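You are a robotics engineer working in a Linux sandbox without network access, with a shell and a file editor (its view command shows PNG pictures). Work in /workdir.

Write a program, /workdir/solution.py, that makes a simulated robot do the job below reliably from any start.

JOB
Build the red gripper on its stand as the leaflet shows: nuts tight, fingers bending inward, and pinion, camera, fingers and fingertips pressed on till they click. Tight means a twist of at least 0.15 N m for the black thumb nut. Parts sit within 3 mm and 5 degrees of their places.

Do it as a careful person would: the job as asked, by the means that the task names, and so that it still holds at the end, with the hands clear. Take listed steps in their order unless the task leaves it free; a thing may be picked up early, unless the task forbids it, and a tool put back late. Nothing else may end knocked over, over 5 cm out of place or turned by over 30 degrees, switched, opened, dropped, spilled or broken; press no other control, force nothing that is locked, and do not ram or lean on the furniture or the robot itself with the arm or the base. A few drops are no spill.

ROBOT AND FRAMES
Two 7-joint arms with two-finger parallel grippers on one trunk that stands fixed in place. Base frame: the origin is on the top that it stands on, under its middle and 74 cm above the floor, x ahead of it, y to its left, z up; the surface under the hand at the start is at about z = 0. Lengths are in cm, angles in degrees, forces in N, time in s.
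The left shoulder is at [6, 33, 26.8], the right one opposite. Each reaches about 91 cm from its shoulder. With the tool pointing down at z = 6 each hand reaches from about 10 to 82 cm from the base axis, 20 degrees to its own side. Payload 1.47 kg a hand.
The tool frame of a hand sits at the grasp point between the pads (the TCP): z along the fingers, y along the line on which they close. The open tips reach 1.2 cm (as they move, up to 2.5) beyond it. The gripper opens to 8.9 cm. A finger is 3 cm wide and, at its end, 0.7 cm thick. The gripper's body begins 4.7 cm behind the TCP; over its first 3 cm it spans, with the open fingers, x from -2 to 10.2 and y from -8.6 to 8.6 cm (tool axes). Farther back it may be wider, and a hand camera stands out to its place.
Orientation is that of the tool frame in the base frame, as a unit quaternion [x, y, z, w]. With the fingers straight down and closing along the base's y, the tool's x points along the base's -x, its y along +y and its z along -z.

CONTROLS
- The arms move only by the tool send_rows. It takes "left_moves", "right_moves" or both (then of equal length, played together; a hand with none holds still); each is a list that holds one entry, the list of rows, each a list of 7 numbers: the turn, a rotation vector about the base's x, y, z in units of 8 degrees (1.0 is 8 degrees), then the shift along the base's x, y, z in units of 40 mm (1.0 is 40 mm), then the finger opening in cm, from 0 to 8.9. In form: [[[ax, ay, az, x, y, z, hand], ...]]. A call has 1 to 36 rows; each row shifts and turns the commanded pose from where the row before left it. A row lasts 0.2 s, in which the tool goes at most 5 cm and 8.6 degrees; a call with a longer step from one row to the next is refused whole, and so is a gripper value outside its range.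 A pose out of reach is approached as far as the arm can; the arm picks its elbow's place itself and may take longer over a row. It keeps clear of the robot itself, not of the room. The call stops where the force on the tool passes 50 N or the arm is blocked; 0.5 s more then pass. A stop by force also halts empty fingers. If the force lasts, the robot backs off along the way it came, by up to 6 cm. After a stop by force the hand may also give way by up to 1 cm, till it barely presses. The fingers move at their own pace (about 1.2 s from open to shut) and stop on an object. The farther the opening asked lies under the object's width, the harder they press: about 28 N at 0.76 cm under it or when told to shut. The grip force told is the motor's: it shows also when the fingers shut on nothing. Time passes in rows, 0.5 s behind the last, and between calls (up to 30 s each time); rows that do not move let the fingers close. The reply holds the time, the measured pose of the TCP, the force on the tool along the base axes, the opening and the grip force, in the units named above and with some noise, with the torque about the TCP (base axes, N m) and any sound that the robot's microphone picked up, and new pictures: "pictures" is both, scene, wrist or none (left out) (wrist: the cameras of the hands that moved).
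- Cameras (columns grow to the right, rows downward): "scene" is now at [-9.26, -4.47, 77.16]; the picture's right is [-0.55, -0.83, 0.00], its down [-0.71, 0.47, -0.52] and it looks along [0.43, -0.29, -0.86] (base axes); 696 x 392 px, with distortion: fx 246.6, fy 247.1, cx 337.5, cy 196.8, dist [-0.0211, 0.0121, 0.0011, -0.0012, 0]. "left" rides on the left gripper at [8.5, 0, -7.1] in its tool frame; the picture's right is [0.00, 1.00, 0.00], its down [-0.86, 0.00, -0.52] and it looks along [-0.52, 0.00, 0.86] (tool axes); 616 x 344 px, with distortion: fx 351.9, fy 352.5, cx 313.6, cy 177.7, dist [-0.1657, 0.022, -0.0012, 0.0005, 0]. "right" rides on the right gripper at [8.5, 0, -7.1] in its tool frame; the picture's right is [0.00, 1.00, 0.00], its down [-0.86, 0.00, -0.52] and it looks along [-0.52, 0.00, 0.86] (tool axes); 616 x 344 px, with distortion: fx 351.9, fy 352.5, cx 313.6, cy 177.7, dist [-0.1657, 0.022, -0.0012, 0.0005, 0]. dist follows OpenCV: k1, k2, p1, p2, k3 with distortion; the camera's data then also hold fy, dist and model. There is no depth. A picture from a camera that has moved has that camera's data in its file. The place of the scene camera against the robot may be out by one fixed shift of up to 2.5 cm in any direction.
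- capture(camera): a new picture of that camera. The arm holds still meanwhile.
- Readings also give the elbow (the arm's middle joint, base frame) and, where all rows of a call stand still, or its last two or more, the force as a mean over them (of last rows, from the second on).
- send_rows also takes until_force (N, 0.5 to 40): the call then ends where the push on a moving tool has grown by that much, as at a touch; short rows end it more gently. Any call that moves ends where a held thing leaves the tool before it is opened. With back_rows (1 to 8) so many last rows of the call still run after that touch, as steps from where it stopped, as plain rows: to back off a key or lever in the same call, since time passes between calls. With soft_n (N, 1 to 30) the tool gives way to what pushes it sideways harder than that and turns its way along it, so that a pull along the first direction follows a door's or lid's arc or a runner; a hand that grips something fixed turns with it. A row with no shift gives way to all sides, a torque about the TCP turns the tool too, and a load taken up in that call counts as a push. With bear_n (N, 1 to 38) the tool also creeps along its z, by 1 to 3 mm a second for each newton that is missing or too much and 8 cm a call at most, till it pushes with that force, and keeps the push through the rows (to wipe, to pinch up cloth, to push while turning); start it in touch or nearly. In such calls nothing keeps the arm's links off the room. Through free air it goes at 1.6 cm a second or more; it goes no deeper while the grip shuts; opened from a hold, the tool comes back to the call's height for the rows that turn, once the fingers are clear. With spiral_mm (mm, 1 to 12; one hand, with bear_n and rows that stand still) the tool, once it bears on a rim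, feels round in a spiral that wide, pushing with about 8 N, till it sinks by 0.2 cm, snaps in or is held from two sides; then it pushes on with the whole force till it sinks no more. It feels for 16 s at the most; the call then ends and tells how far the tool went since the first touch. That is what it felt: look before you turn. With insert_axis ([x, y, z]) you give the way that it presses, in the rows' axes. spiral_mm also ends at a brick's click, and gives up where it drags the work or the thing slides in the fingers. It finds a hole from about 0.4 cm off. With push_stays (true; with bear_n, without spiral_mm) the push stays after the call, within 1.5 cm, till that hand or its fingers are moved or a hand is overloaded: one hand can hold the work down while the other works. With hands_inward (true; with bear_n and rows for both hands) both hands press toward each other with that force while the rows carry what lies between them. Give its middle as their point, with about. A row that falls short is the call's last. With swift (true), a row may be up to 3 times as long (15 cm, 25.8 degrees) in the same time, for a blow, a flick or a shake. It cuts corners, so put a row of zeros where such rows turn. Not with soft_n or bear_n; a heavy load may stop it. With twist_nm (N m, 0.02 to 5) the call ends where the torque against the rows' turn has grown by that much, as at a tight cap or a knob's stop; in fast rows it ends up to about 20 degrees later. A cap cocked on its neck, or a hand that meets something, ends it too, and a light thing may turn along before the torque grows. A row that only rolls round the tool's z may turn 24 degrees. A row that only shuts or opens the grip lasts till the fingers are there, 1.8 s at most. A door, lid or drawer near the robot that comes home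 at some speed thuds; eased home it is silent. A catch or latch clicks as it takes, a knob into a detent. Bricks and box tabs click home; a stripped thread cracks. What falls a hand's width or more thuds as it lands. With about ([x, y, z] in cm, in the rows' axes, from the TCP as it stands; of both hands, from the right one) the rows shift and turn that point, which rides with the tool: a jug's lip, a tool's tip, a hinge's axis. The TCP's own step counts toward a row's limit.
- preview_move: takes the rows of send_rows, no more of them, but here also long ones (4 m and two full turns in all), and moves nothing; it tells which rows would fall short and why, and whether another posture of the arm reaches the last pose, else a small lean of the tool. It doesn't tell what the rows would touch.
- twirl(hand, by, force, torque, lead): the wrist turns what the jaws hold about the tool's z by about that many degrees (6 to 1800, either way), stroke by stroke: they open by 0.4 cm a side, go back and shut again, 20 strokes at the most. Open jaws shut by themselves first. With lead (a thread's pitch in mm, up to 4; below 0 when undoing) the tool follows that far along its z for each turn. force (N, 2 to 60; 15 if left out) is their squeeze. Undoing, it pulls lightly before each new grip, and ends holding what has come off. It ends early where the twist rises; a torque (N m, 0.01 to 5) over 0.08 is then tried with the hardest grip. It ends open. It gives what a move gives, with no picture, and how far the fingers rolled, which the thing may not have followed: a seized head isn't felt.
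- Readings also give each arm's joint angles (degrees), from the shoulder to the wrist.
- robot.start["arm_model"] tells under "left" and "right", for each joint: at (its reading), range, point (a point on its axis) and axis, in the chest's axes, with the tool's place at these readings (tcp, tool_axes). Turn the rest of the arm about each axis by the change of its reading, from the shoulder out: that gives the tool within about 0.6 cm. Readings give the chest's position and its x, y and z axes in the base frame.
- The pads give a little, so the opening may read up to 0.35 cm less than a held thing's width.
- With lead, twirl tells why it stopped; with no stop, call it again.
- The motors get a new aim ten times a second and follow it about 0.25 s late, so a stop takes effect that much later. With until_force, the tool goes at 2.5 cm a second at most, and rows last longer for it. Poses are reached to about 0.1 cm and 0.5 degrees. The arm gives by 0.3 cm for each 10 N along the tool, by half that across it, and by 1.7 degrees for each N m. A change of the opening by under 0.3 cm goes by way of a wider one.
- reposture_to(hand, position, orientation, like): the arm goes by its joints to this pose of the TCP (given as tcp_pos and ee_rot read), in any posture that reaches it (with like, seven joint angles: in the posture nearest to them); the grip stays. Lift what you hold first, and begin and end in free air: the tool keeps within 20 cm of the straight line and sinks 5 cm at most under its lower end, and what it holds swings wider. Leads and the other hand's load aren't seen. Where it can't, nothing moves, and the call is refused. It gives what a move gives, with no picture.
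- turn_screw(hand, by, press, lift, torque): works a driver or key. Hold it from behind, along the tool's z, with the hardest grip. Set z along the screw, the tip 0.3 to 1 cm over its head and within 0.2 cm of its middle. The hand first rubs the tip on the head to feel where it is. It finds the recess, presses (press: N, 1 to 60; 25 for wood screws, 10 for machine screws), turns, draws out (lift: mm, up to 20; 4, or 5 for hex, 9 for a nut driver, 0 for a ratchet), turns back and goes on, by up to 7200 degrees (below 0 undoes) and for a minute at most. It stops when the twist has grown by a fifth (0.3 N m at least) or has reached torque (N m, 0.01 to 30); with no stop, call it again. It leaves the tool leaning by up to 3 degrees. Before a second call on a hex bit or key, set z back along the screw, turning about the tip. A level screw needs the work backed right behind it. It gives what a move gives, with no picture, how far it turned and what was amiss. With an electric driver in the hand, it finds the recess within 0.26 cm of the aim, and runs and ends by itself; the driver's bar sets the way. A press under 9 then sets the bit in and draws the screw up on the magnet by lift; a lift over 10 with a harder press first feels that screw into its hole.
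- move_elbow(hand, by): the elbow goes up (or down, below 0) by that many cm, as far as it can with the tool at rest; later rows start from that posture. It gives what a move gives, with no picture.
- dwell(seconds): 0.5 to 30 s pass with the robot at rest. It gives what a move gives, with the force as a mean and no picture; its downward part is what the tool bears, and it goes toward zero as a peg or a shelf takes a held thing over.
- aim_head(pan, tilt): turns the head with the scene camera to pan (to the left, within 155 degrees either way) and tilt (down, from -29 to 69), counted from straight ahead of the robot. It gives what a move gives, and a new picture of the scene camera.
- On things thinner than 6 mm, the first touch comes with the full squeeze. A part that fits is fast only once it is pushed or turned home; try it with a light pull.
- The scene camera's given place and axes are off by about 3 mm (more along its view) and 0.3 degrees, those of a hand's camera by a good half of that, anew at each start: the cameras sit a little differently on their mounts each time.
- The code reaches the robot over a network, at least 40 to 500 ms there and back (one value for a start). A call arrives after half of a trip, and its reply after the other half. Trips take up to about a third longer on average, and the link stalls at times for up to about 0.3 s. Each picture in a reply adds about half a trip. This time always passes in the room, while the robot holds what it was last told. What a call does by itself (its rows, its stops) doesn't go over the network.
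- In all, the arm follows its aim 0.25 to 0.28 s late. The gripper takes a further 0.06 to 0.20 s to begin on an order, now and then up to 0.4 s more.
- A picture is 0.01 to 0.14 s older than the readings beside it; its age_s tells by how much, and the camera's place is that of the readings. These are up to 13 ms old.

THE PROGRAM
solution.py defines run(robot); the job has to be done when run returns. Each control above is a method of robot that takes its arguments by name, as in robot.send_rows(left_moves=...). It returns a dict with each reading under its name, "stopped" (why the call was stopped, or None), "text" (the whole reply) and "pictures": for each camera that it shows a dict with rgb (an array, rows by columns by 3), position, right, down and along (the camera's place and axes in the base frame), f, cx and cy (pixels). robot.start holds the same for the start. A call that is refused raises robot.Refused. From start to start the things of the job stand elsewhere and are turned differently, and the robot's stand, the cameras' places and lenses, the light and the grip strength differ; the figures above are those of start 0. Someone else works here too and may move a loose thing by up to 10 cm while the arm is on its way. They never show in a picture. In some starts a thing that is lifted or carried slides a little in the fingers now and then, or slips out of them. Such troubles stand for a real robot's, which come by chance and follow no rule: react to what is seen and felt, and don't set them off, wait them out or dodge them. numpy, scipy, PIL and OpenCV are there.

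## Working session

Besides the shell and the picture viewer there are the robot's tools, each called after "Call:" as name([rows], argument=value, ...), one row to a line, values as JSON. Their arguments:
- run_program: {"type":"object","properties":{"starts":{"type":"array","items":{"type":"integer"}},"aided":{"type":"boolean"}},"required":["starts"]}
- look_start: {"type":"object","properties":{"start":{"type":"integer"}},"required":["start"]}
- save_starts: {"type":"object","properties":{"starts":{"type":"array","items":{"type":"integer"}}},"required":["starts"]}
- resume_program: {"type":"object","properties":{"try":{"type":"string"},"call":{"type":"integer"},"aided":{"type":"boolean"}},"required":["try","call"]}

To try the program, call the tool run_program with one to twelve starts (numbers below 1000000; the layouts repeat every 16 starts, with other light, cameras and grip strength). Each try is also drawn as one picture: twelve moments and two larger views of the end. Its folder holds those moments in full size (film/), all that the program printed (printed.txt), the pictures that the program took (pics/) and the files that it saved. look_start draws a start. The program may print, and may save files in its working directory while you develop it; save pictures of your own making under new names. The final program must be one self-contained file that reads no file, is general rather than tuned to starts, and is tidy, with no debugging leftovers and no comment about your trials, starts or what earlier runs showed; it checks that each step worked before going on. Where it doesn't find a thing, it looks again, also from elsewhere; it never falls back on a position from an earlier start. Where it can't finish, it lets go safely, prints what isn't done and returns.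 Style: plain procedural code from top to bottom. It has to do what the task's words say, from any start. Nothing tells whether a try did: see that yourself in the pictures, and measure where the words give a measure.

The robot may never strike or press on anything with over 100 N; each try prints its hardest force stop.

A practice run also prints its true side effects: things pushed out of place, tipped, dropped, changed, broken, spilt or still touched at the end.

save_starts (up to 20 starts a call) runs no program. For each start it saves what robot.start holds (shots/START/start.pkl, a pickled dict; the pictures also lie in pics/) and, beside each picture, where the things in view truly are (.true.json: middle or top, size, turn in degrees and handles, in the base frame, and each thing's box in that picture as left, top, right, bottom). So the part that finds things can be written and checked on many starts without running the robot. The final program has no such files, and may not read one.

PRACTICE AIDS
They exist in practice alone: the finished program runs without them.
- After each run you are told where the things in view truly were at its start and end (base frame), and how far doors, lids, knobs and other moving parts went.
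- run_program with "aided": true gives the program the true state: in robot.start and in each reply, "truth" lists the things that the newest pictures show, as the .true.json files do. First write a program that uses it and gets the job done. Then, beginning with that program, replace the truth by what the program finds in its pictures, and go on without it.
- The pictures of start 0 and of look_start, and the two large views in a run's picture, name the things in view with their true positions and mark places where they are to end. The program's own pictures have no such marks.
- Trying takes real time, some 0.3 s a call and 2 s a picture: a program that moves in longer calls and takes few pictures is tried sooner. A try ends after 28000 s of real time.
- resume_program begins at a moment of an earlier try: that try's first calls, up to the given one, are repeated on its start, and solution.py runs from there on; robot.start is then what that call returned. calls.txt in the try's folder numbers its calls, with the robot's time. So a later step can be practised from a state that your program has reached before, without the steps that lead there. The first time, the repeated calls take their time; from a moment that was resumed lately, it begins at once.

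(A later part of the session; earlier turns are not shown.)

```bash
cd /workdir && cat src/45_move.py src/47_travel.py src/60_grasp.py
```

```text
# ---------------------------------------------------------------- moving and looking

def order(w, name, **arguments):
    reply = getattr(w.robot, name)(**arguments)
    w.read.update(reply)
    w.heard += "".join(line for line in reply["text"].splitlines() if line.startswith("heard"))
    return reply


def tool(w, hand):
    pose = np.eye(4)
    pose[:3, :3] = Rotation.from_quat(w.read[hand + "_ee_rot"]).as_matrix()
    pose[:3, 3] = w.read[hand + "_tcp_pos"]
    return pose


def joints(w, hand):
    return np.array(w.read[hand + "_joint angles"], float)


def opening_of(w, hand):
    return w.read[hand + "_gripper_width"]


def raised(pose, height):
    return frame(z=height) @ pose


def between(start, end, share):
    pose = nudge(turn=share * turn_between(start, end)) @ start
    pose[:3, 3] = start[:3, 3] + share * (end[:3, 3] - start[:3, 3])
    return pose


def play(w, hand, poses, **options):
    """Sends one row for each of these poses of the tool, and keeps track of the pose that the robot then aims at."""
    legs = list(zip([w.aim[hand], *poses], poses))
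    rows = np.array([[*turn_between(a, b) / 8, *(b[:3, 3] - a[:3, 3]) / 4, w.grip[hand]] for a, b in legs])
    reply = order(w, "send_rows", **{hand + "_moves": [rows.tolist()]}, **options)
    w.aim[hand] = tool(w, hand) if reply["stopped"] or "bear_n" in options else poses[-1]
    if "row's line" in (reply["stopped"] or ""):
        passed = [between(a, b, share) for a, b in legs for share in np.linspace(0, 1, 12)]
        w.aim[hand] = min(passed, key=lambda pose: norm(pose[:3, 3] - tool(w, hand)[:3, 3]))
    return reply


def eased(length, pace):
    """Shares of a way, for rows that go at most pace cm each and that ease in and out."""
    count = int(np.clip(np.ceil(length / pace * 1.6), 2, 30))
    return (1 - np.cos(np.linspace(0, np.pi, count + 1)[1:])) / 2


def glide(w, hand, goal, pace=2.0, **options):
    start = w.aim[hand]
    length = max(norm(goal[:3, 3] - start[:3, 3]), norm(turn_between(start, goal)) / 2.5)
    return play(w, hand, [between(start, goal, share) for share in eased(length, pace)], **options)


def set_grip(w, hand, opening):
    w.grip[hand] = float(np.clip(opening, 0, WIDE))
    return play(w, hand, [w.aim[hand]])


def jump(w, hand, pose, angles):
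    """One move by the joints; False if the robot refuses it or stops short."""
    try:
        reply = order(w, "reposture_to", hand=hand, position=list(map(float, pose[:3, 3])),
                      orientation=list(map(float, Rotation.from_matrix(pose[:3, :3]).as_quat())),
                      like=list(map(float, angles)))
    except w.robot.Refused:
        return False
    w.aim[hand] = tool(w, hand) if reply["stopped"] else pose
    return not reply["stopped"]


def look(w, hand):
    view = make_view(order(w, "capture", camera=hand)["pictures"][hand], w.correction[hand])
    view.update(hand=hand, tool=view["told"] @ inverse(MOUNT),
                blockers=[(finger_solids(opening_of(w, hand)), inverse(MOUNT @ w.correction[hand]))])
    return view


def overview(w, picture):
    """A picture of the head's camera, with the arms that stand in its way as balls."""
    arms = [[*arm_balls(w, hand, joints(w, hand))[1][0], [*carry(tool(w, hand), [2, 0, -7]), 11], [*SHOULDERS[hand], 27, 9]]
            for hand in OTHER]
    return dict(make_view(picture, np.eye(4)), arms=np.vstack(arms))
# ---------------------------------------------------------------- finding a way for the arm

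def surroundings(w, skip=None):
    return w.fixed + w.clutter + [part for thing in w.things if thing is not skip for part in thing["obstacles"]]


def load_balls(w, hand):
    """The hand at its present opening, with what it holds."""
    balls = hand_balls(opening_of(w, hand))
    if w.held and w.held["hand"] == hand:
        inside = SHAPES[w.held["kind"]]["points"][::6]
        balls = np.vstack([balls, np.c_[carry(w.held["in_hand"], inside), np.full(len(inside), 0.3)]])
    return balls


def room_at(w, hand, angles, balls, obstacles):
    poses = forward(w, hand, angles)[0]
    return np.minimum(room_for_arm(w, hand, angles, obstacles), room_for_hand(w, hand, poses, balls, obstacles))


def leg_is_free(w, hand, start, end, balls, obstacles):
    """Whether the joints can turn straight from one posture to the other; the ends may be tight, the middle not."""
    angles = np.linspace(start, end, 3 + int(np.abs(end - start).max() / 2.5))
    room = room_at(w, hand, angles, balls, obstacles)
    places = forward(w, hand, angles)[0][:, :3, 3]
    needed = np.minimum(room[0] + 0.1 * norm(places - places[0]), room[-1] + 0.1 * norm(places - places[-1]))
    return bool((room >= np.minimum(needed - 0.4, 2.0)).all()) and places[:, 2].min() > places[[0, -1], 2].min() - 4


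def way_points(w, hand, start, end):
    """Postures with the tool upright: above the start and the end, and at other bearings, with either's wrist roll."""
    ends, places, rolls = forward(w, hand, [start, end])[0], [], []
    for pose in ends:
        out = pose[:2, 3] - 20 * pose[:2, 2] - SHOULDERS[hand]
        places += [(*(SHOULDERS[hand] + out * min(max(norm(out), 27), radius) / norm(out)), max(height, pose[2, 3]))
                   for height, radius in ((16, 70), (23, 70), (32, 64), (22, 48), (23, 35), (36, 33), (28, 21), (58, 27))]
    for bearing, (height, radius) in product(range(-120, 121, 40), ((22, 46), (36, 33), (28, 21))):
        places.append((frame(*SHOULDERS[hand], height, bearing) @ frame(radius))[:3, 3])
    angles, spare = postures(w, hand, [frame(*place, 180) @ DOWN for place in places])
    angles = angles[(spare > -50) & (angles[:, 3] > 20) & (angles[:, 3] < 178)]
    rolls = [np.clip(wrap(given[6] + given[4] * (abs(given[4]) > 60)), -170, 170) for given in (start, end)]
    return np.array([[*posture[:6], roll] for posture in angles for roll in rolls])


def leg_name(start, end):
    return tuple(np.round(np.r_[start, end] / 4))


def find_way(w, hand, end, verdicts):
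    """Postures to pass through on the way to the end posture, or None; verdicts holds what is known of single legs."""
    start, balls, obstacles = joints(w, hand), load_balls(w, hand), surroundings(w)

    def free(a, b):
        if leg_name(a, b) not in verdicts:
            verdicts[leg_name(a, b)] = leg_is_free(w, hand, a, b, balls, obstacles)
        return verdicts[leg_name(a, b)]

    if free(start, end):
        return [end]
    nodes = way_points(w, hand, start, end)
    nodes = np.vstack([start, end, nodes[room_at(w, hand, nodes, balls, obstacles) > 1.5]])
    lengths = 40 + np.abs((nodes[:, None] - nodes) * [1, 1, 1, 1, 0.7, 0.7, 0.4]).max(2)
    for _ in range(200):
        before, way = dijkstra(lengths, indices=0, return_predecessors=True)[1], [1]
        if before[1] < 0:
            break
        while way[0]:
            way.insert(0, before[way[0]])
        blocked = next(((a, b) for a, b in zip(way, way[1:]) if not free(nodes[a], nodes[b])), None)
        if blocked is None:
            return list(nodes[way[1:]])
        lengths[blocked] = 0
    return None


def follow_leg(w, hand, start, end, pose, limit):
    """Turns the joints straight to the end posture, in pieces whose arcs stay within limit of their chords."""
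    places = forward(w, hand, np.linspace(start, end, 9))[0][:, :3, 3]
    arc = norm(places - np.linspace(places[0], places[-1], 9)).max()
    if arc < limit and np.abs(end - start)[:6].max() < 100:
        if jump(w, hand, forward(w, hand, end)[0][0] if pose is None else pose, end):
            return True
        if w.read["stopped"] or arc < 3 or limit < 5:
            return False
        limit = 4.5
    middle = (start + end) / 2
    return follow_leg(w, hand, start, middle, None, limit) and follow_leg(w, hand, middle, end, pose, limit)


def step_out(w, hand):
    """A short straight move to where the arm has more room; False if there is none."""
    shifts = [frame(yaw=yaw)[:3, :3] @ [out, 0, up] for yaw in range(0, 360, 45) for out, up in ((0, 4), (3, 3), (5, 0.5))]
    paths = np.array([[nudge(share * shift) @ w.aim[hand] for share in (0, 0.25, 0.5, 0.75, 1)] for shift in shifts])
    angles, spare = postures(w, hand, paths, seed=joints(w, hand))
    room = room_at(w, hand, angles, load_balls(w, hand), surroundings(w)).reshape(-1, 5)
    gain = np.where((spare.reshape(-1, 5)[:, 1:].min(1) > 1) & (room.min(1) > room[:, 0] - 0.2), room[:, -1] - room[:, 0], -9)
    return gain.max() > -0.2 and not glide(w, hand, paths[gain.argmax(), -1])["stopped"]


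def travel(w, hand, pose, angles):
    """Takes the tool through free air to this pose, with the arm at these angles; tries other ways where one is refused."""
    verdicts, w.read["stopped"] = {}, None
    for attempt in range(6):
        way = find_way(w, hand, angles, verdicts)
        if way is None or attempt == 3:
            log("  no way", hand, joints(w, hand), angles, attempt)
            cramped = room_at(w, hand, joints(w, hand)[None], load_balls(w, hand), surroundings(w))[0] < 1.8
            if not ((cramped or way) and attempt < 4 and step_out(w, hand)):
                break
            continue
        for start, end in zip([joints(w, hand)] + way, way):
            if not follow_leg(w, hand, start, end, pose if end is way[-1] else None, 8 if w.held else 14):
                verdicts[leg_name(start, end)] = verdicts[leg_name(joints(w, hand), end)] = False
                break
        else:
            return True
        if w.read["stopped"]:
            return False
    w.shunned.append((hand, angles))
    return False


def park(w, hand):
    """Takes the arm as far from the middle of the bench as the room allows."""
    side = 1 if hand == "left" else -1
    poses = np.array([frame(*SHOULDERS[hand], height, side * bearing) @ frame(radius, 0, 0, 180) @ DOWN
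                      for bearing in range(-60, 101, 10) for height, radius in ((36, 31), (36, 46), (56, 27), (56, 38))])
    angles, spare = postures(w, hand, poses)
    free = np.flatnonzero((spare > 3) & (room_at(w, hand, angles, hand_balls(WIDE), w.fixed) > 3.5))
    centres = np.concatenate([arm_balls(w, hand, angles)[1][:, 2:, :3], poses[:, None, :3, 3]], 1)
    merit = sum(norm(centres - probe).min(1) for probe in ([32, side * 15, 22], [12, 0, 45])) - 0.1 * poses[:, 2, 3]
    parked = any(travel(w, hand, poses[k], angles[k]) for k in sorted(free, key=lambda k: -merit[k])[:24:2])
    w.rest[hand] = joints(w, hand)
    return parked


def use_arm(w, hand):
    """Gets the other arm out of the way."""
    if w.busy != hand:
        park(w, OTHER[hand])
    w.busy = hand
# ---------------------------------------------------------------- choosing a grip and a stance

# The pinches of each part: the axis along which the fingers close, the width, the patch that they touch (the x and y of
# its middle, half its length, its bottom and top) and a cost. Those that cost 5 or more serve only to move a part about.
PINCHES = {
    "driver": [(0, 1.16, 0, 0, 1.68, 1.85, 3.16, 0), (1, 3.36, 0, 0, 0.58, 1.85, 3.16, 2)],
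    "servo": [(1, 2.16, 0, 0, 1.98, 1.85, 3.36, 0), (0, 3.96, 0, 0, 1.08, 1.85, 3.36, 2)],
    "sleeve": [(1, 1.38, 0, 0, 0, 0.5, 2.19, 0)],
    "deck": [(1, 5.0, 0, 0, 1.5, 0.2, 1.56, 0), (1, 7.8, 6.15, 0, 0.45, 0.15, 0.6, 7), (1, 7.8, -6.15, 0, 0.45, 0.15, 0.6, 7)],
    "pinion": [(1, 2.0, 0, 0, 0, 0.15, 0.86, 0)],
    "slider": [(1, 1.18, 0, 0, 0.59, 1.15, 3.02, 0), (0, 1.18, 0, 0, 0.59, 1.15, 3.02, 0),
               (1, 2.9, 0, -0.65, 0.9, 0.15, 0.86, 5), (1, 1.14, 3.5, -1.53, 1.0, 0.15, 0.86, 6)],
    "cover": [(1, 5.0, 0, 0, 1.5, 0.15, 0.79, 0), (1, 7.8, 6.15, 0, 0.45, 0.15, 0.79, 7), (1, 7.8, -6.15, 0, 0.45, 0.15, 0.79, 7)],
    "nut": [(1, 2.0, 0, 0, 0, 0.8, 1.96, 0)],
    "camera": [(1, 2.14, 0, 0, 0, 0.2, 1.32, 0)],
    "finger": [(1, 2.16, 0, 0, 1.08, 0.35, 1.77, 0), (1, 1.36, 1.11, 0, 0.39, 4.55, 5.7, 5), (0, 0.78, 1.11, 0, 0.68, 4.55, 5.7, 5)],
    "fingertip": [(0, 1.48, 0, 0, 1.03, 0.3, 1.98, 0), (1, 2.06, 0, 0, 0.74, 0.3, 1.98, 0)],
}
# The grips that are tried, first the plain ones and then all: leans, shifts along the pads, lifts, and the slack of the fingers.
TIERS = [((0, 15, -15), (0,), (0,), 1.0), ((0, 15, -15, 30, -30, 45, 58), (0, 0.45, -0.45, 0.9, -0.9), (0, 0.7), 0.6)]


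def tilt_of(pose):
    return np.degrees(np.arccos(np.clip(pose[2, 2], -1, 1)))


def pad_floor(grip, width):
    """The height of the fingertips' lowest corner."""
    return carry(grip, [[-1.55, 0, tip_reach(width)], [1.55, 0, tip_reach(width)]])[:, 2].min()


def grips_on(kind, pose, leans, shifts, lifts):
    """Tool poses that grip the part at this pose; those with the same key hold it alike."""
    own, grips = [obstacle(solid, pose) for solid in SHAPES[kind]["solids"]], []
    spinning = kind in ROUND and abs(pose[2, 2]) > 0.9
    for number, (axis, width, x, y, half, bottom, top, cost) in enumerate(PINCHES[kind]):
        closing = np.cross(pose[:3, 2], [0, 0, 1]) if kind in ROUND and not spinning else pose[:3, axis]
        if abs(closing[2]) > 0.2:
            continue
        patch = carry(pose, [[x + along * axis, y + along * (1 - axis), z]
                             for along in np.linspace(-half, half, 5) for z in np.linspace(bottom, top, 9)])
        floor, tip, found = max(0.15, patch[:, 2].min() * (pose[2, 2] > 0.99)), tip_reach(width), []
        for turn, lean, shift, lift in product((0,) if spinning else (0, 180), leans, shifts, lifts):
            grip = (frame(*patch.mean(0), np.degrees(np.arctan2(-closing[0], closing[1])) + turn) @ DOWN
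                    @ nudge(turn=(0, lean, 0)) @ frame(1.8 * np.sin(np.radians(lean)) + shift, 0, -tip))
            grip = raised(grip, max(floor, patch[:, 2].min() - 1.0) + lift - pad_floor(grip, width))
            inside = carry(inverse(grip), patch)
            bite = np.minimum(1.5 - np.abs(inside[:, 0]), tip - inside[:, 2]).max()
            if bite > 0.25:
                found.append(dict(pose=grip, width=width, point=carry(inverse(pose), patch.mean(0)),
                                  key=(number, 0 if kind in TWO_WAY and tilt_of(pose) < 8 and not x else turn, lean, shift, lift),
                                  cost=cost + abs(lean) / 6 + 1.5 * abs(shift) + lift + 0.5 / bite))
        if found:
            free = gaps(placed_balls(np.array([grip["pose"] for grip in found]), hand_balls(width + 0.4)), own) > 0.05
            grips += [grip for grip, clear in zip(found, free) if clear]
    spins = [frame(*pose[:2, 3], 0, yaw) @ frame(*-pose[:2, 3]) for yaw in range(0, 360, 15 if spinning else 360)]
    return [dict(grip, pose=spin @ grip["pose"]) for grip in grips for spin in spins]


def backed(poses, distance, slant):
    """The tool drawn back from these poses: straight up, or with slant up a little and then along its own axis."""
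    up = min(distance, 0.9) if slant else distance
    return raised(poses, up) @ frame(z=up - distance)


def stances(w, hand, grips, skip=None, rise=7.0, slack=1.0, slant=False):
    """The ways in which this arm can come down to these grips, the easiest first."""
    obstacles, found = surroundings(w, skip), []
    grips = [grip for grip in grips if norm(carry(grip["pose"], [0, 0, -28])[:2] - SHOULDERS[hand]) < 74]
    for width in {grip["width"] for grip in grips}:
        chosen, balls = [grip for grip in grips if grip["width"] == width], hand_balls(width + slack)
        poses = np.array([grip["pose"] for grip in chosen])
        room_behind = lambda poses, distance: room_for_hand(w, hand, backed(poses, distance, slant), balls, obstacles)
        room = room_behind(poses, 0)
        for distance in (0.9, 1.8, 3, 5, rise):
            if distance <= rise and (room > 0.08).any():
                room[room > 0.08] = np.minimum(room[room > 0.08], room_behind(poses[room > 0.08], distance))
        live = np.flatnonzero(room > 0.08)
        if not len(live):
            continue
        rises, lofty = rise + np.array([0, 2, 4, 7, 11]), np.zeros((5, len(poses)))
        lofty[:, live] = np.minimum.accumulate([room_behind(poses[live], distance) > 0.08 for distance in rises])
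        lofty[:, live] *= np.minimum([room_behind(poses[live], distance) for distance in rises], 2.0)
        rises = rises[(lofty - 0.03 * rises[:, None]).argmax(0)]
        tops = np.array([backed(pose, distance, slant) for pose, distance in zip(poses, rises)])
        for style, penalty in STYLES:
            if not len(live):
                break
            low, low_spare = postures(w, hand, poses[live], style)
            high, high_spare = postures(w, hand, tops[live], seed=low)
            spare = np.minimum(low_spare, high_spare)
            clear = np.minimum(room_for_arm(w, hand, low, obstacles), room_for_arm(w, hand, high, obstacles))
            good = (spare > 3) & (clear > 0.8)
            for k, index in zip(np.flatnonzero(good), live[good]):
                cost = (chosen[index]["cost"] + penalty + 1 / (room[index] + 0.1) + 12 / spare[k] + 1 / clear[k]
                        + 2 * (2 - lofty[:, index].max()) + max(0, low[k, 0] - 50) / 8)
                found.append(dict(chosen[index], hand=hand, cost=cost, room=room[index], slack=slack, angles=low[k],
                                  rise=rises[index], slant=slant, top=tops[index], top_angles=high[k]))
            live = live[~good]
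    return sorted(found, key=lambda stance: stance["cost"] + effort(w, stance))


def effort(w, stance):
    """The cost of getting to a stance; high where the arm has failed at a posture like it."""
    hand, angles = stance["hand"], stance["top_angles"]
    misses = [np.abs(angles - failed) for other, failed in w.shunned if other == hand]
    failures = sum((miss[:6].max() < 15) + (miss.max() < 25) for miss in misses)
    return np.abs((angles - joints(w, hand)) * [1, 1, 1, 1, 1, 1, 0.4]).max() / 100 + (hand != w.busy) + 4 * failures


def mounting_costs(w, step, tier):
    """For each hand and way of holding the part, how hard it is to put it in."""
    if tier not in step["costs"]:
        leans, shifts, lifts, slack = TIERS[tier]
        centred = step["kind"] == "nut"
        grips = grips_on(step["kind"], goal_of(step), (0,) if centred else leans[:3], (0,) if centred else shifts, lifts)
        grips, costs = [grip for grip in grips if PINCHES[step["kind"]][grip["key"][0]][-1] < 5], {}
        for hand in OTHER:
            for stance in stances(w, hand, grips, rise=step["depth"] + 3, slack=0.7):
                costs[hand, stance["key"]] = min(stance["cost"], costs.get((hand, stance["key"]), 99))
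        step["costs"][tier] = costs
    return step["costs"][tier]


def symmetries(kind):
    spins = [frame(yaw=yaw) for yaw in range(0, 360, 15 if kind in ROUND else 180 if kind in TWO_WAY else 360)]
    flip = frame(z=SHAPES[kind]["corners"][:, 2].max()) @ DOWN
    return spins + [spin @ flip for spin in spins if kind in REVERSIBLE]


def setting(kind, in_hand, width):
    """The most upright way to put the held part on the bench: the part's resting pose and the tool's, or None."""
    for rest in sorted(RESTS[kind], key=tilt_of):
        grips = rest @ np.array(symmetries(kind)) @ inverse(in_hand)
        grips = grips[(np.abs(grips[:, 2, 1]) < 0.15) & (grips[:, 2, 2] < 0) & (grips[:, 2, 0] > -0.6) & (grips[:, 2, 0] < 0.88)]
        grip = max(grips, key=lambda grip: min(pad_floor(grip, width), 0.1) - abs(grip[2, 1]), default=None)
        if grip is not None and pad_floor(grip, width) > -0.35:
            return rest, raised(grip, max(0, 0.1 - pad_floor(grip, width)))
    return None


def plan_pick(w, step, thing, near=None):
    """The best stance in which to take this part, or None. It is direct if the part can be put in as it is then held;
    otherwise the part has to be set down elsewhere first, and more upright if it has tipped over."""
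    kind, pose, best, tilts = thing["kind"], thing["pose"], None, {}
    for tier, (leans, shifts, lifts, slack) in enumerate(TIERS):
        grips = [grip for grip in grips_on(kind, pose, leans, shifts, lifts) if near is None
                 or norm(grip["pose"][:3, 3] - near["pose"][:3, 3]) < 2 and norm(turn_between(grip["pose"], near["pose"])) < 12]
        costs = mounting_costs(w, step, tier)
        for stance in [stance for hand in ([near["hand"]] if near else OTHER)
                       for stance in stances(w, hand, grips, thing, slack=slack, slant=True)]:
            key = stance["key"]
            if key not in tilts:
                way = setting(kind, inverse(stance["pose"]) @ pose, stance["width"])
                tilts[key] = tilt_of(way[0]) if way else np.inf
            mounting = costs.get((stance["hand"], key), np.inf) if tilt_of(pose) < 8 else np.inf
            moving = min(costs.values(), default=20) + 7 + tilts[key] / 4
            stance.update(direct=mounting < moving, tilt=tilts[key], total=stance["cost"] + effort(w, stance) + min(mounting, moving))
            if stance["total"] < (best["total"] if best else np.inf):
                best = stance
        if best and best["direct"] and best["total"] < 10:
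            break
    return best


def goal_of(step):
    return step["base"]["pose"] @ step["offset"]


def leaflet_steps(stand):
    """The leaflet's steps: each part, what it goes onto and where, and how far it slides on."""
    def step(kind, base, offset, depth):
        return dict(kind=kind, base=base, offset=offset, depth=depth, costs={})

    servo = step("servo", stand, frame(-1, 0, HOUSING_TOP - 1.4), 1.4)
    deck = step("deck", stand, frame(z=DECK_BOTTOM), STUD_TOP - DECK_BOTTOM)
    sliders = [step("slider", deck, frame(yaw=yaw) @ frame(-3.5, 0, DECK_FLOOR - DECK_BOTTOM), 1.0) for yaw in (0, 180)]
    cover = step("cover", stand, frame(z=COVER_BOTTOM), 2.05)
    fingers = [step("finger", slider, frame(z=COVER_TOP - DECK_FLOOR), 1.22) for slider in sliders]
    return [step("driver", stand, frame(3.6, 0, HOUSING_TOP - 1.4), 1.4), servo,
            *[step("sleeve", stand, frame(x, y, HOUSING_TOP), STUD_TOP - HOUSING_TOP) for x, y in STUDS],
            deck, step("pinion", servo, frame(1, 0, DECK_FLOOR - HOUSING_TOP + 1.4), 0.8), *sliders, cover,
            *[step("nut", stand, frame(x, y, COVER_TOP), STUD_TOP - COVER_TOP) for x, y in STUDS],
            step("camera", cover, frame(z=0.79), 0.64), *fingers,
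            *[step("fingertip", finger, frame(1.11, 0, 4.37), 1.33) for finger in fingers]]
```

```bash
cd /workdir && cat dev/lg.sh; dev/lg.sh 016_start13 16 17 70; echo ======; dev/lg.sh 016_start10 16 17 70
```

```text
#!/bin/bash
# lg.sh run from to [max]
awk "/STEP $2 /{p=1} /STEP $3 /{p=0} p" /workdir/runs/$1/log.txt | grep -v "  stand \|settled\|  off \|  load \|  grip \|STOP send_rows stopped in row 2" | sed -E 's/\((left|right) joints allow[^]]*\]//; s/stopped in row 2.*//; s/\{.stopped.*//; s/the (left|right) tool went since the first touch/went/' | cut -c1-170 | head -${4:-60}
1258 #360 === STEP 16 finger cpu 76.447
1258 #360 fetch finger right [ 30.303 -39.611] 0.000 1.050 (0 180 0 0.450 0) [-16 -14   0 172   0  22  20] True 9.720 0.333
1267 #364   seen (([ 30.28  -39.652] 0.700 0.714 0.000))
1267 #364 fetch finger right [ 30.28  -39.652] 0.000 1.064 (1 180 0 0 0) [-16 -24   0 170   0  34  20] False 19.042 1.186
1271 #366   seen (([ 30.327 -39.667] 0.700 0.629 0.000))
1276 #367   down False [0.068 0.03  0.074]
1281 #370 set down finger [35.705 -6.     0.   ] 0.000 [ 41   5   0 141   0  35  41] -4.134 -17.952
1295 #375 fetch finger right [35.705 -6.   ] 0.000 1.300 (0 180 0 0 0) [ 42  10   0 143   0  27  42] True 5.686 4.000
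1298 #378   seen (([35.759 -6.17 ] 0.799 0.728 0.000))
1304 #379   down False [0.021 0.02  0.053]
1308 #382 bring [ 29.253 -24.919  15.908] [ 19 -37   0 169   0  48 108] 3.047 0.518
1312 #385   built slider [ 0.071  0.018 -0.     0.014] 0.293
1317 #388   sink 4 [ 0.024 -0.003  1.166] (-0.100 0.100 0.800) True 
1334 #389   spiral [0.064 0.297 1.126]  went: [-0.02, 0.26, -0.01])
1337 #390   sink 12 [0.164 0.287 1.166] (-0.300 0.300 2.700) True 
1341 #391   sink 28 [0.314 0.397 1.016] (-1.400 -0.100 2.500) True 
1343 #393   built slider [-0.023 -0.008  0.     0.004] 0.190
1345 #395 SLID
1350 #398   sink 4 [-0.048  0.105  1.123] (-0.200 2.900 0.900) True 
1353 #399   spiral [-0.048  0.285 -0.277]  went: [-0.12, 0.17, -1.39] 
1356 #400   sink 12 [ 0.012  0.345 -0.277] (0.300 -0.300 0.300) True 
1358 #401   sink 28 [ 0.162  0.395 -0.367] (-5.800 -1.200 21.400) False 
1361 #403   built slider [-0.  0. -0.  0.] 0.066
1366 #406   sink 4 [ 0.04  -0.004  1.127] (-0.200 -0.600 0.000) True 
1370 #407   spiral [-0.05   0.236 -0.403]  went: [-0.16, 0.22, -1.52] 
1372 #408   sink 12 [ 0.02   0.316 -0.393] (0.400 0.000 1.400) True 
1375 #409   sink 28 [ 0.16   0.376 -0.413] (-6.000 0.100 18.200) False 
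1377 #410 set down finger [32.    -7.705  0.   ] 0.000 [ 44   5   0 151   1  24 133] -4.096 -18.056
1391 #415 fetch finger right [32.    -7.705] 0.000 1.300 (0 180 0 0 0) [ 44   5   0 151   0  24 134] True 5.723 4.000
1394 #418   seen (([32.015 -7.78 ] 0.799 0.692 0.000))
1399 #419   down False [0.015 0.03  0.143]
1404 #422 bring [ 29.17  -26.03   16.255] [ 17 -39   0 170   0  49 105] 4.336 0.241
1408 #425   built slider [-0.001  0.002  0.    -0.001] 0.079
1415 #430   sink 4 [-0.004  0.032  1.272] (-0.500 -1.100 0.900) True 
1419 #431   spiral [ 0.236  0.222 -0.248]  went: [0.09, 0.07, -1.36] 
1421 #432   sink 12 [ 0.346  0.252 -0.238] (0.600 -0.500 0.100) True 
1424 #433   sink 28 [ 0.426  0.252 -0.248] (-6.500 0.300 22.500) False 
1426 #435   built slider [ 0. -0. -0.  0.] 0.056
1430 #438   sink 4 [0.019 0.016 1.359] (-0.400 -0.400 -0.600) True 
1435 #439   spiral [-0.111  0.216 -0.151]  went: [-0.15, 0.18, -1.51] 
1437 #440   sink 12 [ 0.049  0.246 -0.161] (-0.200 0.900 0.500) True 
1440 #441   sink 28 [ 0.169  0.306 -0.151] (-0.200 -0.300 0.600) True 
1442 #443   built slider [ 0.007  0.002 -0.     0.   ] 0.091
1447 #446   sink 4 [0.06  0.026 1.253] (-1.200 1.300 0.200) True 
1450 #447   spiral [ 0.21   0.246 -0.277]  went: [0.08, 0.19, -1.51] 
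1452 #448   sink 12 [ 0.32   0.316 -0.277] (0.800 -0.100 0.800) True 
1455 #449   sink 28 [ 0.45   0.316 -0.297] (-7.300 -0.500 23.700) False 
1458 #450 set down finger [32.    -7.705  0.   ] 0.000 [ 44   4   0 151   0  24 133] -4.093 -18.058
1471 #455 fetch finger right [32.    -7.705] 0.000 1.300 (0 180 0 0 0) [ 44   5   0 151   0  24 134] True 5.726 4.000
1474 #458   seen (([31.922 -7.788] 0.835 0.712 0.000))
1479 #459   down False [ 0.078 -0.002  0.023]
1484 #462 bring [ 29.233 -26.05   16.141] [ 17 -39   0 170   0  49 107] 4.235 0.255
1487 #465   built slider [-0.003  0.     0.     0.   ] 0.079
1492 #468   sink 4 [0.031 0.052 1.218] (-0.100 3.600 0.300) True 
1495 #469   spiral [ 0.031  0.232 -0.232]  went: [-0.04, 0.16, -1.43] 
1497 #470   sink 12 [ 0.011  0.272 -0.222] (0.600 0.700 0.900) True 
1500 #471   sink 28 [ 0.321  0.302 -0.232] (-7.300 -0.800 22.700) False 
1502 #473   built slider [-0.    -0.001 -0.     0.   ] 0.043
1507 #476   sink 4 [-0.018 -0.019  1.317] (-1.400 0.100 0.800) True 
1512 #477   spiral [-0.048  0.201 -0.233]  went: [-0.11, 0.21, -1.51] 
1514 #478   sink 12 [ 0.062  0.261 -0.213] (0.000 -0.600 0.500) True 
1517 #479   sink 28 [ 0.172  0.261 -0.213] (-6.400 -0.800 23.000) False 
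1520 #481   built slider [ 0.    -0.001 -0.    -0.   ] 0.067
1526 #486   sink 4 [ 0.053 -0.047  1.279] (-0.300 0.100 0.600) True 
1531 #487   spiral [-0.057  0.193 -0.241]  went: [-0.11, 0.21, -1.51] 
1533 #488   sink 12 [-0.007  0.253 -0.231] (0.500 -0.200 -0.100) True 
1536 #489   sink 28 [ 0.233  0.233 -0.251] (-5.900 -2.200 21.700) False 
1538 #490 set down finger [32.    -7.705  0.   ] 0.000 [ 44   5   0 151   0  24 136] -4.094 -18.055
1552 #495 fetch finger right [32.    -7.705] 0.000 1.300 (0 180 0 0 0) [ 44   5   0 151   0  24 134] True 5.716 4.000
1555 #498   seen (([31.972 -7.723] 0.923 0.703 0.000))
======
1244 #374 === STEP 16 finger cpu 79.235
1244 #374 fetch finger left [12.745  6.95 ] 0.000 1.214 (0 180 0 0 0) [ 75 -11   0 170   0  22  71] False 32.896 2.071
1252 #378   seen (([12.703  6.957] 0.839 0.715 0.000))
1258 #379   down False [-0.173  0.023 -0.067]
1262 #382 set down finger [46.148 25.745  0.   ] 0.000 [ 10  11   0 142   0  27 129] -3.926 24.879
1292 #387 fetch finger left [46.148 25.745] 0.000 1.300 (0 180 0 0 0) [ 10  11   0 142   0  27 130] False 28.331 4.000
1297 #390   seen (([46.295 25.851] 0.845 0.753 0.000))
1302 #391   down False [-0.165 -0.041 -0.087]
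1306 #394 set down finger [46.148 27.745  0.   ] 0.000 [  7  10   0 143   0  26 128] -3.849 24.510
1332 #398 fetch finger left [46.148 27.745] 0.000 1.300 (0 180 0 0 0) [  7  11   0 143   0  27 127] False 28.340 4.000
1337 #401   seen (([46.285 27.791] 0.862 0.714 0.000))
1342 #402   down False [-0.165 -0.101 -0.127]
1346 #405 set down finger [46.148 27.745  0.   ] 0.000 [  7  11   0 143   0  26 128] -3.850 24.487
1374 #409 fetch finger left [46.148 27.745] 0.000 1.300 (0 180 0 0 0) [  7  11   0 143   0  27 127] False 28.333 4.000
1379 #412   seen (([46.253 27.82 ] 0.847 0.729 0.000))
1384 #413   down False [-0.183 -0.1   -0.087]
1388 #416 set down finger [46.148 27.745  0.   ] 0.000 [  8  10   0 143   0  26 126] -3.850 24.480
1416 #420 fetch finger left [46.148 27.745] 0.000 1.300 (0 180 0 0 0) [  7  11   0 143   0  27 127] False 28.326 4.000
1422 #423   seen (([46.252 27.855] 0.864 0.713 0.000))
1427 #424   down False [-0.082 -0.095 -0.077]
1431 #427 set down finger [46.148 27.745  0.   ] 0.000 [  8  10   0 143   0  26 128] -3.849 24.473
1458 #431 fetch finger left [46.148 27.745] 0.000 1.300 (0 180 0 0 0) [  7  11   0 143   0  27 127] False 28.318 4.000
1463 #434   seen (([46.138 27.876] 0.845 0.663 0.000))
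1468 #435   down False [-0.188 -0.026 -0.107]
1472 #438 set down finger [46.148 27.745  0.   ] 0.000 [  7  10   0 143   0  26 127] -3.849 24.466
1498 #442 fetch finger left [46.148 27.745] 0.000 1.300 (0 180 0 0 0) [  7  11   0 143   0  27 127] False 28.311 4.000
1504 #445   seen (([46.253 27.837] 0.845 0.735 0.000))
1509 #446   down False [-0.173 -0.117 -0.057]
1513 #449 set down finger [46.148 27.745  0.   ] 0.000 [  7  10   0 143   0  26 127] -3.849 24.459
1540 #453 fetch finger left [46.148 27.745] 0.000 1.300 (0 180 0 0 0) [  7  11   0 143   0  27 127] False 28.305 4.000
1545 #456   seen (([46.256 27.788] 0.840 0.735 0.000))
1550 #457   down False [-0.156 -0.028 -0.007]
1554 #460 set down finger [46.148 27.745  0.   ] 0.000 [  7  10   0 143   0  26 127] -3.848 24.454
1582 #464 fetch finger left [46.148 27.745] 0.000 1.300 (0 180 0 0 0) [  7  11   0 143   0  27 127] False 28.298 4.000
1587 #467   seen (([46.243 27.854] 0.851 0.677 0.000))
1592 #468   down False [-0.153 -0.054 -0.097]
1596 #471 set down finger [46.148 27.745  0.   ] 0.000 [  7  10   0 143   0  26 127] -3.849 24.447
1623 #475 fetch finger left [46.148 27.745] 0.000 1.300 (0 180 0 0 0) [  7  11   0 143   0  27 127] False 28.293 4.000
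1628 #478   seen (([46.257 27.762] 0.840 0.702 0.000))
1633 #479   down False [-0.217 -0.032 -0.127]
1637 #482 set down finger [46.148 27.745  0.   ] 0.000 [  7  10   0 143   0  26 127] -3.850 24.441
1665 #486 fetch finger left [46.148 27.745] 0.000 1.300 (0 180 0 0 0) [  7  11   0 143   0  27 127] False 28.288 4.000
1670 #489   seen (([46.239 27.849] 0.855 0.754 0.000))
1675 #490   down False [-0.129 -0.049 -0.127]
1679 #493 set down finger [46.148 27.745  0.   ] 0.000 [  7  10   0 143   0  26 127] -3.849 24.436
1708 #497 fetch finger left [46.148 27.745] 0.000 1.300 (0 180 0 0 0) [  7  11   0 143   0  27 127] False 28.283 4.000
1712 #500   seen (([46.24  27.913] 0.864 0.671 0.000))
1718 #501   down False [-0.21  -0.083 -0.117]
1722 #504 set down finger [46.148 27.745  0.   ] 0.000 [  7  10   0 143   0  26 127] -3.850 24.430
1748 #508 fetch finger left [46.148 27.745] 0.000 1.300 (0 180 0 0 0) [  7  11   0 143   0  27 127] False 28.278 4.000
1753 #511   seen (([46.192 27.803] 0.856 0.766 0.000))
1758 #512   down False [-0.052 -0.083 -0.137]
1762 #515 set down finger [46.148 27.745  0.   ] 0.000 [  8  11   0 143   0  26 127] -3.851 24.424
1790 #519 fetch finger left [46.148 27.745] 0.000 1.300 (0 180 0 0 0) [  7  11   0 143   0  27 127] False 28.273 4.000
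1795 #522   seen (([46.3   27.792] 0.840 0.720 0.000))
1800 #523   down False [-0.17  -0.052 -0.117]
1804 #526 set down finger [46.148 27.745  0.   ] 0.000 [  7  11   0 143   0  26 127] -3.850 24.422
1830 #530 fetch finger left [46.148 27.745] 0.000 1.300 (0 180 0 0 0) [  7  11   0 143   0  27 127] False 28.270 4.000
1835 #533   seen (([46.299 27.783] 0.843 0.736 0.000))
1840 #534   down False [-0.179 -0.063 -0.127]
1844 #537 set down finger [46.148 27.745  0.   ] 0.000 [  7  11   0 143   0  27 127] -3.851 24.418
1871 #541 fetch finger left [46.148 27.745] 0.000 1.300 (0 180 0 0 0) [  7  11   0 143   0  27 127] False 28.266 4.000
1876 #544   seen (([46.296 27.79 ] 0.839 0.727 0.000))
1881 #545   down False [-0.156 -0.1   -0.107]
1885 #548 set down finger [46.148 27.745  0.   ] 0.000 [  7  11   0 143   0  27 127] -3.851 24.413
1912 #552 fetch finger left [46.148 27.745] 0.000 1.300 (0 180 0 0 0) [  7  11   0 143   0  27 127] False 28.262 4.000
1917 #555   seen (([46.257 27.834] 0.839 0.716 0.000))
1922 #556   down False [-0.137 -0.074 -0.147]
1926 #559 set down finger [46.148 27.745  0.   ] 0.000 [  8  11   0 143   0  26 127] -3.850 24.411
1953 #563 fetch finger left [46.148 27.745] 0.000 1.300 (0 180 0 0 0) [  7  11   0 143   0  27 127] False 28.259 4.000
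```

```bash
cd /workdir && cat src/62_search.py; cat dev/build.py dev/devtail.py dev/x4.py; cat dev/rz.py
```

```text
# ---------------------------------------------------------------- looking again

def candidates(w, kind):
    return sorted([thing for thing in w.things if thing["kind"] == kind and not thing.get("built") and thing["score"] > 0.8],
                  key=lambda thing: 0.004 * norm(thing["pose"][:2, 3] - w.stand["pose"][:2, 3]) - thing["score"])


def peer(w, spot, eyes):
    """A picture of this spot from above and from another side than those of the eyes, or None."""
    walls, poses = [thing["planes"] for thing in w.fixed + [part for thing in w.things if thing.get("built")
                                                            for part in thing["obstacles"]]], []
    target = np.array([[*spot[:2], max(1.0, spot[2])]])
    for distance, slope, yaw in product((23, 30), (0, 18, 36, 50), range(0, 360, 30)):
        eye = frame(*target[0], yaw) @ DOWN @ nudge(turn=(0, 31 - slope, 0)) @ nudge(-MOUNT[:3, 3]) @ MOUNT @ frame(z=-distance)
        if not hidden(walls, target, eye[:3, 3], 0.3)[0]:
            repeats = sum(norm(eye[:3, 3] - other) < 12 for other in eyes)
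            poses.append(dict(pose=eye @ inverse(MOUNT), width=WIDE, cost=distance / 4 + abs(slope - 12) / 12 + 6 * repeats))
    options = [stance for hand in OTHER for stance in stances(w, hand, poses, rise=0, slack=0) if stance["room"] > 1.8]
    for stance in sorted(options, key=lambda stance: stance["cost"] + effort(w, stance))[:3]:
        use_arm(w, stance["hand"])
        if w.grip[stance["hand"]] < WIDE and step_clear(w, stance["hand"], WIDE):
            set_grip(w, stance["hand"], WIDE)
        if travel(w, stance["hand"], stance["pose"], stance["angles"]):
            return look(w, stance["hand"])
    return None


def step_clear(w, hand, opening):
    """Whether the fingers can open this far where the hand is now."""
    return room_for_hand(w, hand, tool(w, hand), hand_balls(opening), surroundings(w))[0] > 0.3


def suspects(w, kind):
    """The places where a missing part of this kind may be, each with a rank: the lower, the likelier."""
    spots = [(-0.2 * number - 0.5, place) for number, (lost, place) in enumerate(w.hints) if lost == kind]
    spots += [(rank + 0.7, place + frame(yaw=yaw)[:3, 0] * 9) for rank, place in spots for yaw in range(0, 360, 90)]
    spots += [(0.9 - thing["scores"].get(kind, 0) + 0.4 * (thing["sharpness"] > 14), thing["pose"][:3, 3]) for thing in w.things
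              if not thing.get("built") and thing["scores"].get(kind, 0) > 0.5]
    size = np.ptp(SHAPES[kind]["corners"], axis=0).max()
    spots += [(0.3 + abs(np.log(norm((lump["high"] - lump["low"])[:2]) / (1.4 * size + 2))) / 2,
               (lump["high"] + lump["low"]) / [2, 2, np.inf]) for lump in w.clutter]
    cells = bench_cells(w)
    unseen = morph(w.ground == 0, cv2.MORPH_OPEN, 3)[tuple(np.int32((cells[:, :2] - GRID[0, 0, :2]) * 2).T)]
    spots += [(0.5, cell) for cell in cells[unseen]]
    return [(rank + norm(place[:2] - w.stand["pose"][:2, 3]) / 70, place) for rank, place in spots if on_bench(w, place)]


def look_for(w, kind):
    """Looks again for a part of this kind, first in the likeliest places and then all over the bench."""
    looked, eyes = np.full((1, 2), np.inf), []
    w.tipped.add(kind)
    for _ in range(16):
        ranks = [(rank + 0.8 * (norm(looked - place[:2]) < 5).sum(), place) for rank, place in suspects(w, kind)]
        if not ranks:
            break
        place = min(ranks, key=lambda pair: pair[0])[1]
        view = peer(w, place, eyes)
        looked = np.vstack([looked, place[:2]])
        log("  peer", kind, place, view is not None)
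        if view:
            eyes.append(view["pose"][:3, 3])
            notice(w, view)
            if candidates(w, kind):
                return True
    for view in sweep(w, 20, bench_cells(w), (0, 90, -90, 160), 4):
        notice(w, view)
        if candidates(w, kind):
            return True
    return False
# build.py dev [stop_at] [checkpoint file] | final
import sys,glob,re,base64
src=''.join(open(f).read().strip('\n')+'\n\n\n' for f in sorted(glob.glob('/workdir/src/*.py'))).rstrip('\n')+'\n'
if sys.argv[1]=='final':
    src=''.join(l for l in src.splitlines(True) if not re.match(r'\s*(log|checkpoint)\(',l))
else:
    src+=open('/workdir/dev/devtail.py').read()+f"STOP_AT={sys.argv[2] if len(sys.argv)>2 else 99}\nRESUME={base64.b64encode(open(sys.argv[3],'rb').read()) if len(sys.argv)>3 else None}\n"
compile(src,'solution.py','exec'); open('/workdir/solution.py','w').write(src)

import pickle, time, base64, zlib, traceback
np.set_printoptions(precision=3, suppress=True, linewidth=220)
_LOG = open('log.txt', 'w'); _W = [None]; _N = [0]; _PIC = [0]
def _fmt(a):
    if isinstance(a, (float, np.floating)): return f'{a:.3f}'
    if isinstance(a, (list, tuple)): return '(' + ' '.join(map(_fmt, a)) + ')'
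    if isinstance(a, np.ndarray) and a.shape == (7,): return str(a.round().astype(int))
    return str(a).replace('\n', ' | ')
def log(*a): print(f"{_W[0].read['time']:.0f} #{_N[0]}", *map(_fmt, a), file=_LOG, flush=True)
def extra(r): return [l for l in r['text'].split('\n') if not l.startswith(('time','left_','right_','chest','head pan'))], {a: b for a, b in r.items() if not a.startswith(('time','left_','right_','chest','head pan','text','pictures'))}
_order = order; _VIEWS = open('views.pkl', 'wb'); _look = look; _CALLS = open('texts.txt', 'w')
def order(w, name, **k):
    _W[0] = w; _N[0] += 1
    try: r = _order(w, name, **k)
    except w.robot.Refused as e:
        log('REFUSED', name, str(e)[:200]); _N[0] -= 1; raise
    if name != 'capture':
        print(_N[0], name, {a: b for a, b in k.items() if 'moves' not in a and a not in ('position', 'orientation', 'like')}, r['text'].replace('\n', ' | '), file=_CALLS, flush=True)
    if r.get('stopped') and 'until_force' not in k: log('STOP', name, r['stopped'])
    return r
def look(w, hand):
    v = _look(w, hand)
    pickle.dump(dict(n=_N[0], view={a: (cv2.imencode('.png', b)[1] if a == 'rgb' else b) for a, b in v.items() if a != 'tone'}, held=w.held,
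                     things=[(t['kind'], t['pose'], t.get('built')) for t in w.things]), _VIEWS); _VIEWS.flush()
    return v
def checkpoint(w, steps, number):
    robot = w.robot; del w.robot; read = w.read; w.read = {a: b for a, b in read.items() if a != 'pictures'}; over = w.overviews; w.overviews = []
    open(f'cp{number}_{_N[0]}.pkl', 'wb').write(zlib.compress(pickle.dumps((w, steps, _N[0], robot.start['pictures'] if False else None))))
    w.robot, w.read, w.overviews = robot, read, over
    log('=== STEP', number, steps[number]['kind'], 'cpu', time.process_time())
    if number >= STOP_AT: raise SystemExit
_run = run
def run(robot):
    try:
        if RESUME:
            w, steps, _N[0], _ = pickle.loads(zlib.decompress(base64.b64decode(RESUME))); w.robot = robot; w.read.update(robot.start); _W[0] = w
            build(w, steps)
        else: _run(robot)
    except SystemExit: pass
    except Exception: log(traceback.format_exc()); print(traceback.format_exc()[-600:])
    log('END')
def run(robot):
    w, steps, _N[0], _ = pickle.loads(zlib.decompress(base64.b64decode(RESUME))); w.robot = robot; w.read.update(robot.start); _W[0] = w
    h='left'; w.aim[h]=tool(w,h); w.grip[h]=0
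    def go(a):
        a=np.array(a,float); P=forward(w,h,a)[0][0]; ok=jump(w,h,P,a); log(ok,a,P[:3,3],'tilt',180-tilt_of(P),'now',joints(w,h)); return ok
    a0=joints(w,h)
    a=np.array([30,-20,0,130,170,-60,-132.]); go(a)
    for j6 in (-45,-30,-15,0,15):
        b=a.copy(); b[5]=j6; go(b)
    go(a)
    for b in ([30,-20,0,130,130,-50,-100],[30,-20,0,130,100,-30,-70],[30,-20,0,130,85,0,-50],[30,-20,0,130,0,60,40]): go(b)
    go(a)
    # by rows: tilt till the wrist is straight, then ask for the other posture
    b=a.copy(); b[5]=-4; P=forward(w,h,b)[0][0]; glide(w,h,P); log('rows',joints(w,h),w.read['stopped'])
    c=joints(w,h); c[4]-=170; c[6]+=170; c[5]*=-1; log(jump(w,h,tool(w,h),c),joints(w,h))
    go([30,-20,0,130,0,60,40])
    log('END')
# zoom on the stand with overlay of built things and the held part: rz.py run:n,n [half] [over]
exec(open('/workdir/dev/rv.py').read())
ims=[]; half=float(sys.argv[-2]); over=int(sys.argv[-1])
for a in sys.argv[1:-2]:
    r,ns=a.split(':'); V=views(r)
    for n in map(int,ns.split(',')):
        n=min(V,key=lambda m:abs(m-n)); d=V[n]; v=vw(d); st=[p for k,p,b in d['things'] if k=='stand'][0]
        im=np.uint8(255*(v['rgb'][:,:,::-1]/255.)**.7); k=half; im=cv2.resize(im,None,fx=k,fy=k,interpolation=cv2.INTER_CUBIC); M=np.array([[k,0,(k-1)/2],[0,k,(k-1)/2]])
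        if over:
            B=[(SHAPES[k_]['planes'],p) for k_,p,b in d['things'] if b]
            for k_,p,b in d['things']:
                if b: draw(v,SHAPES[k_],p,im,M,(0,255,0),[x for x in B if x[1] is not p],r=8)
            if d['held']: draw(v,SHAPES[d['held']['kind']],v['tool']@d['held']['in_hand'],im,M,(255,0,255),r=8)
        im=im[::-1,::-1].copy(); cv2.putText(im,f'{r} #{n}',(3,14),0,.5,(0,0,255),1); ims.append(im)
cv2.imwrite('/workdir/v/a.png',grid(ims,2))
```

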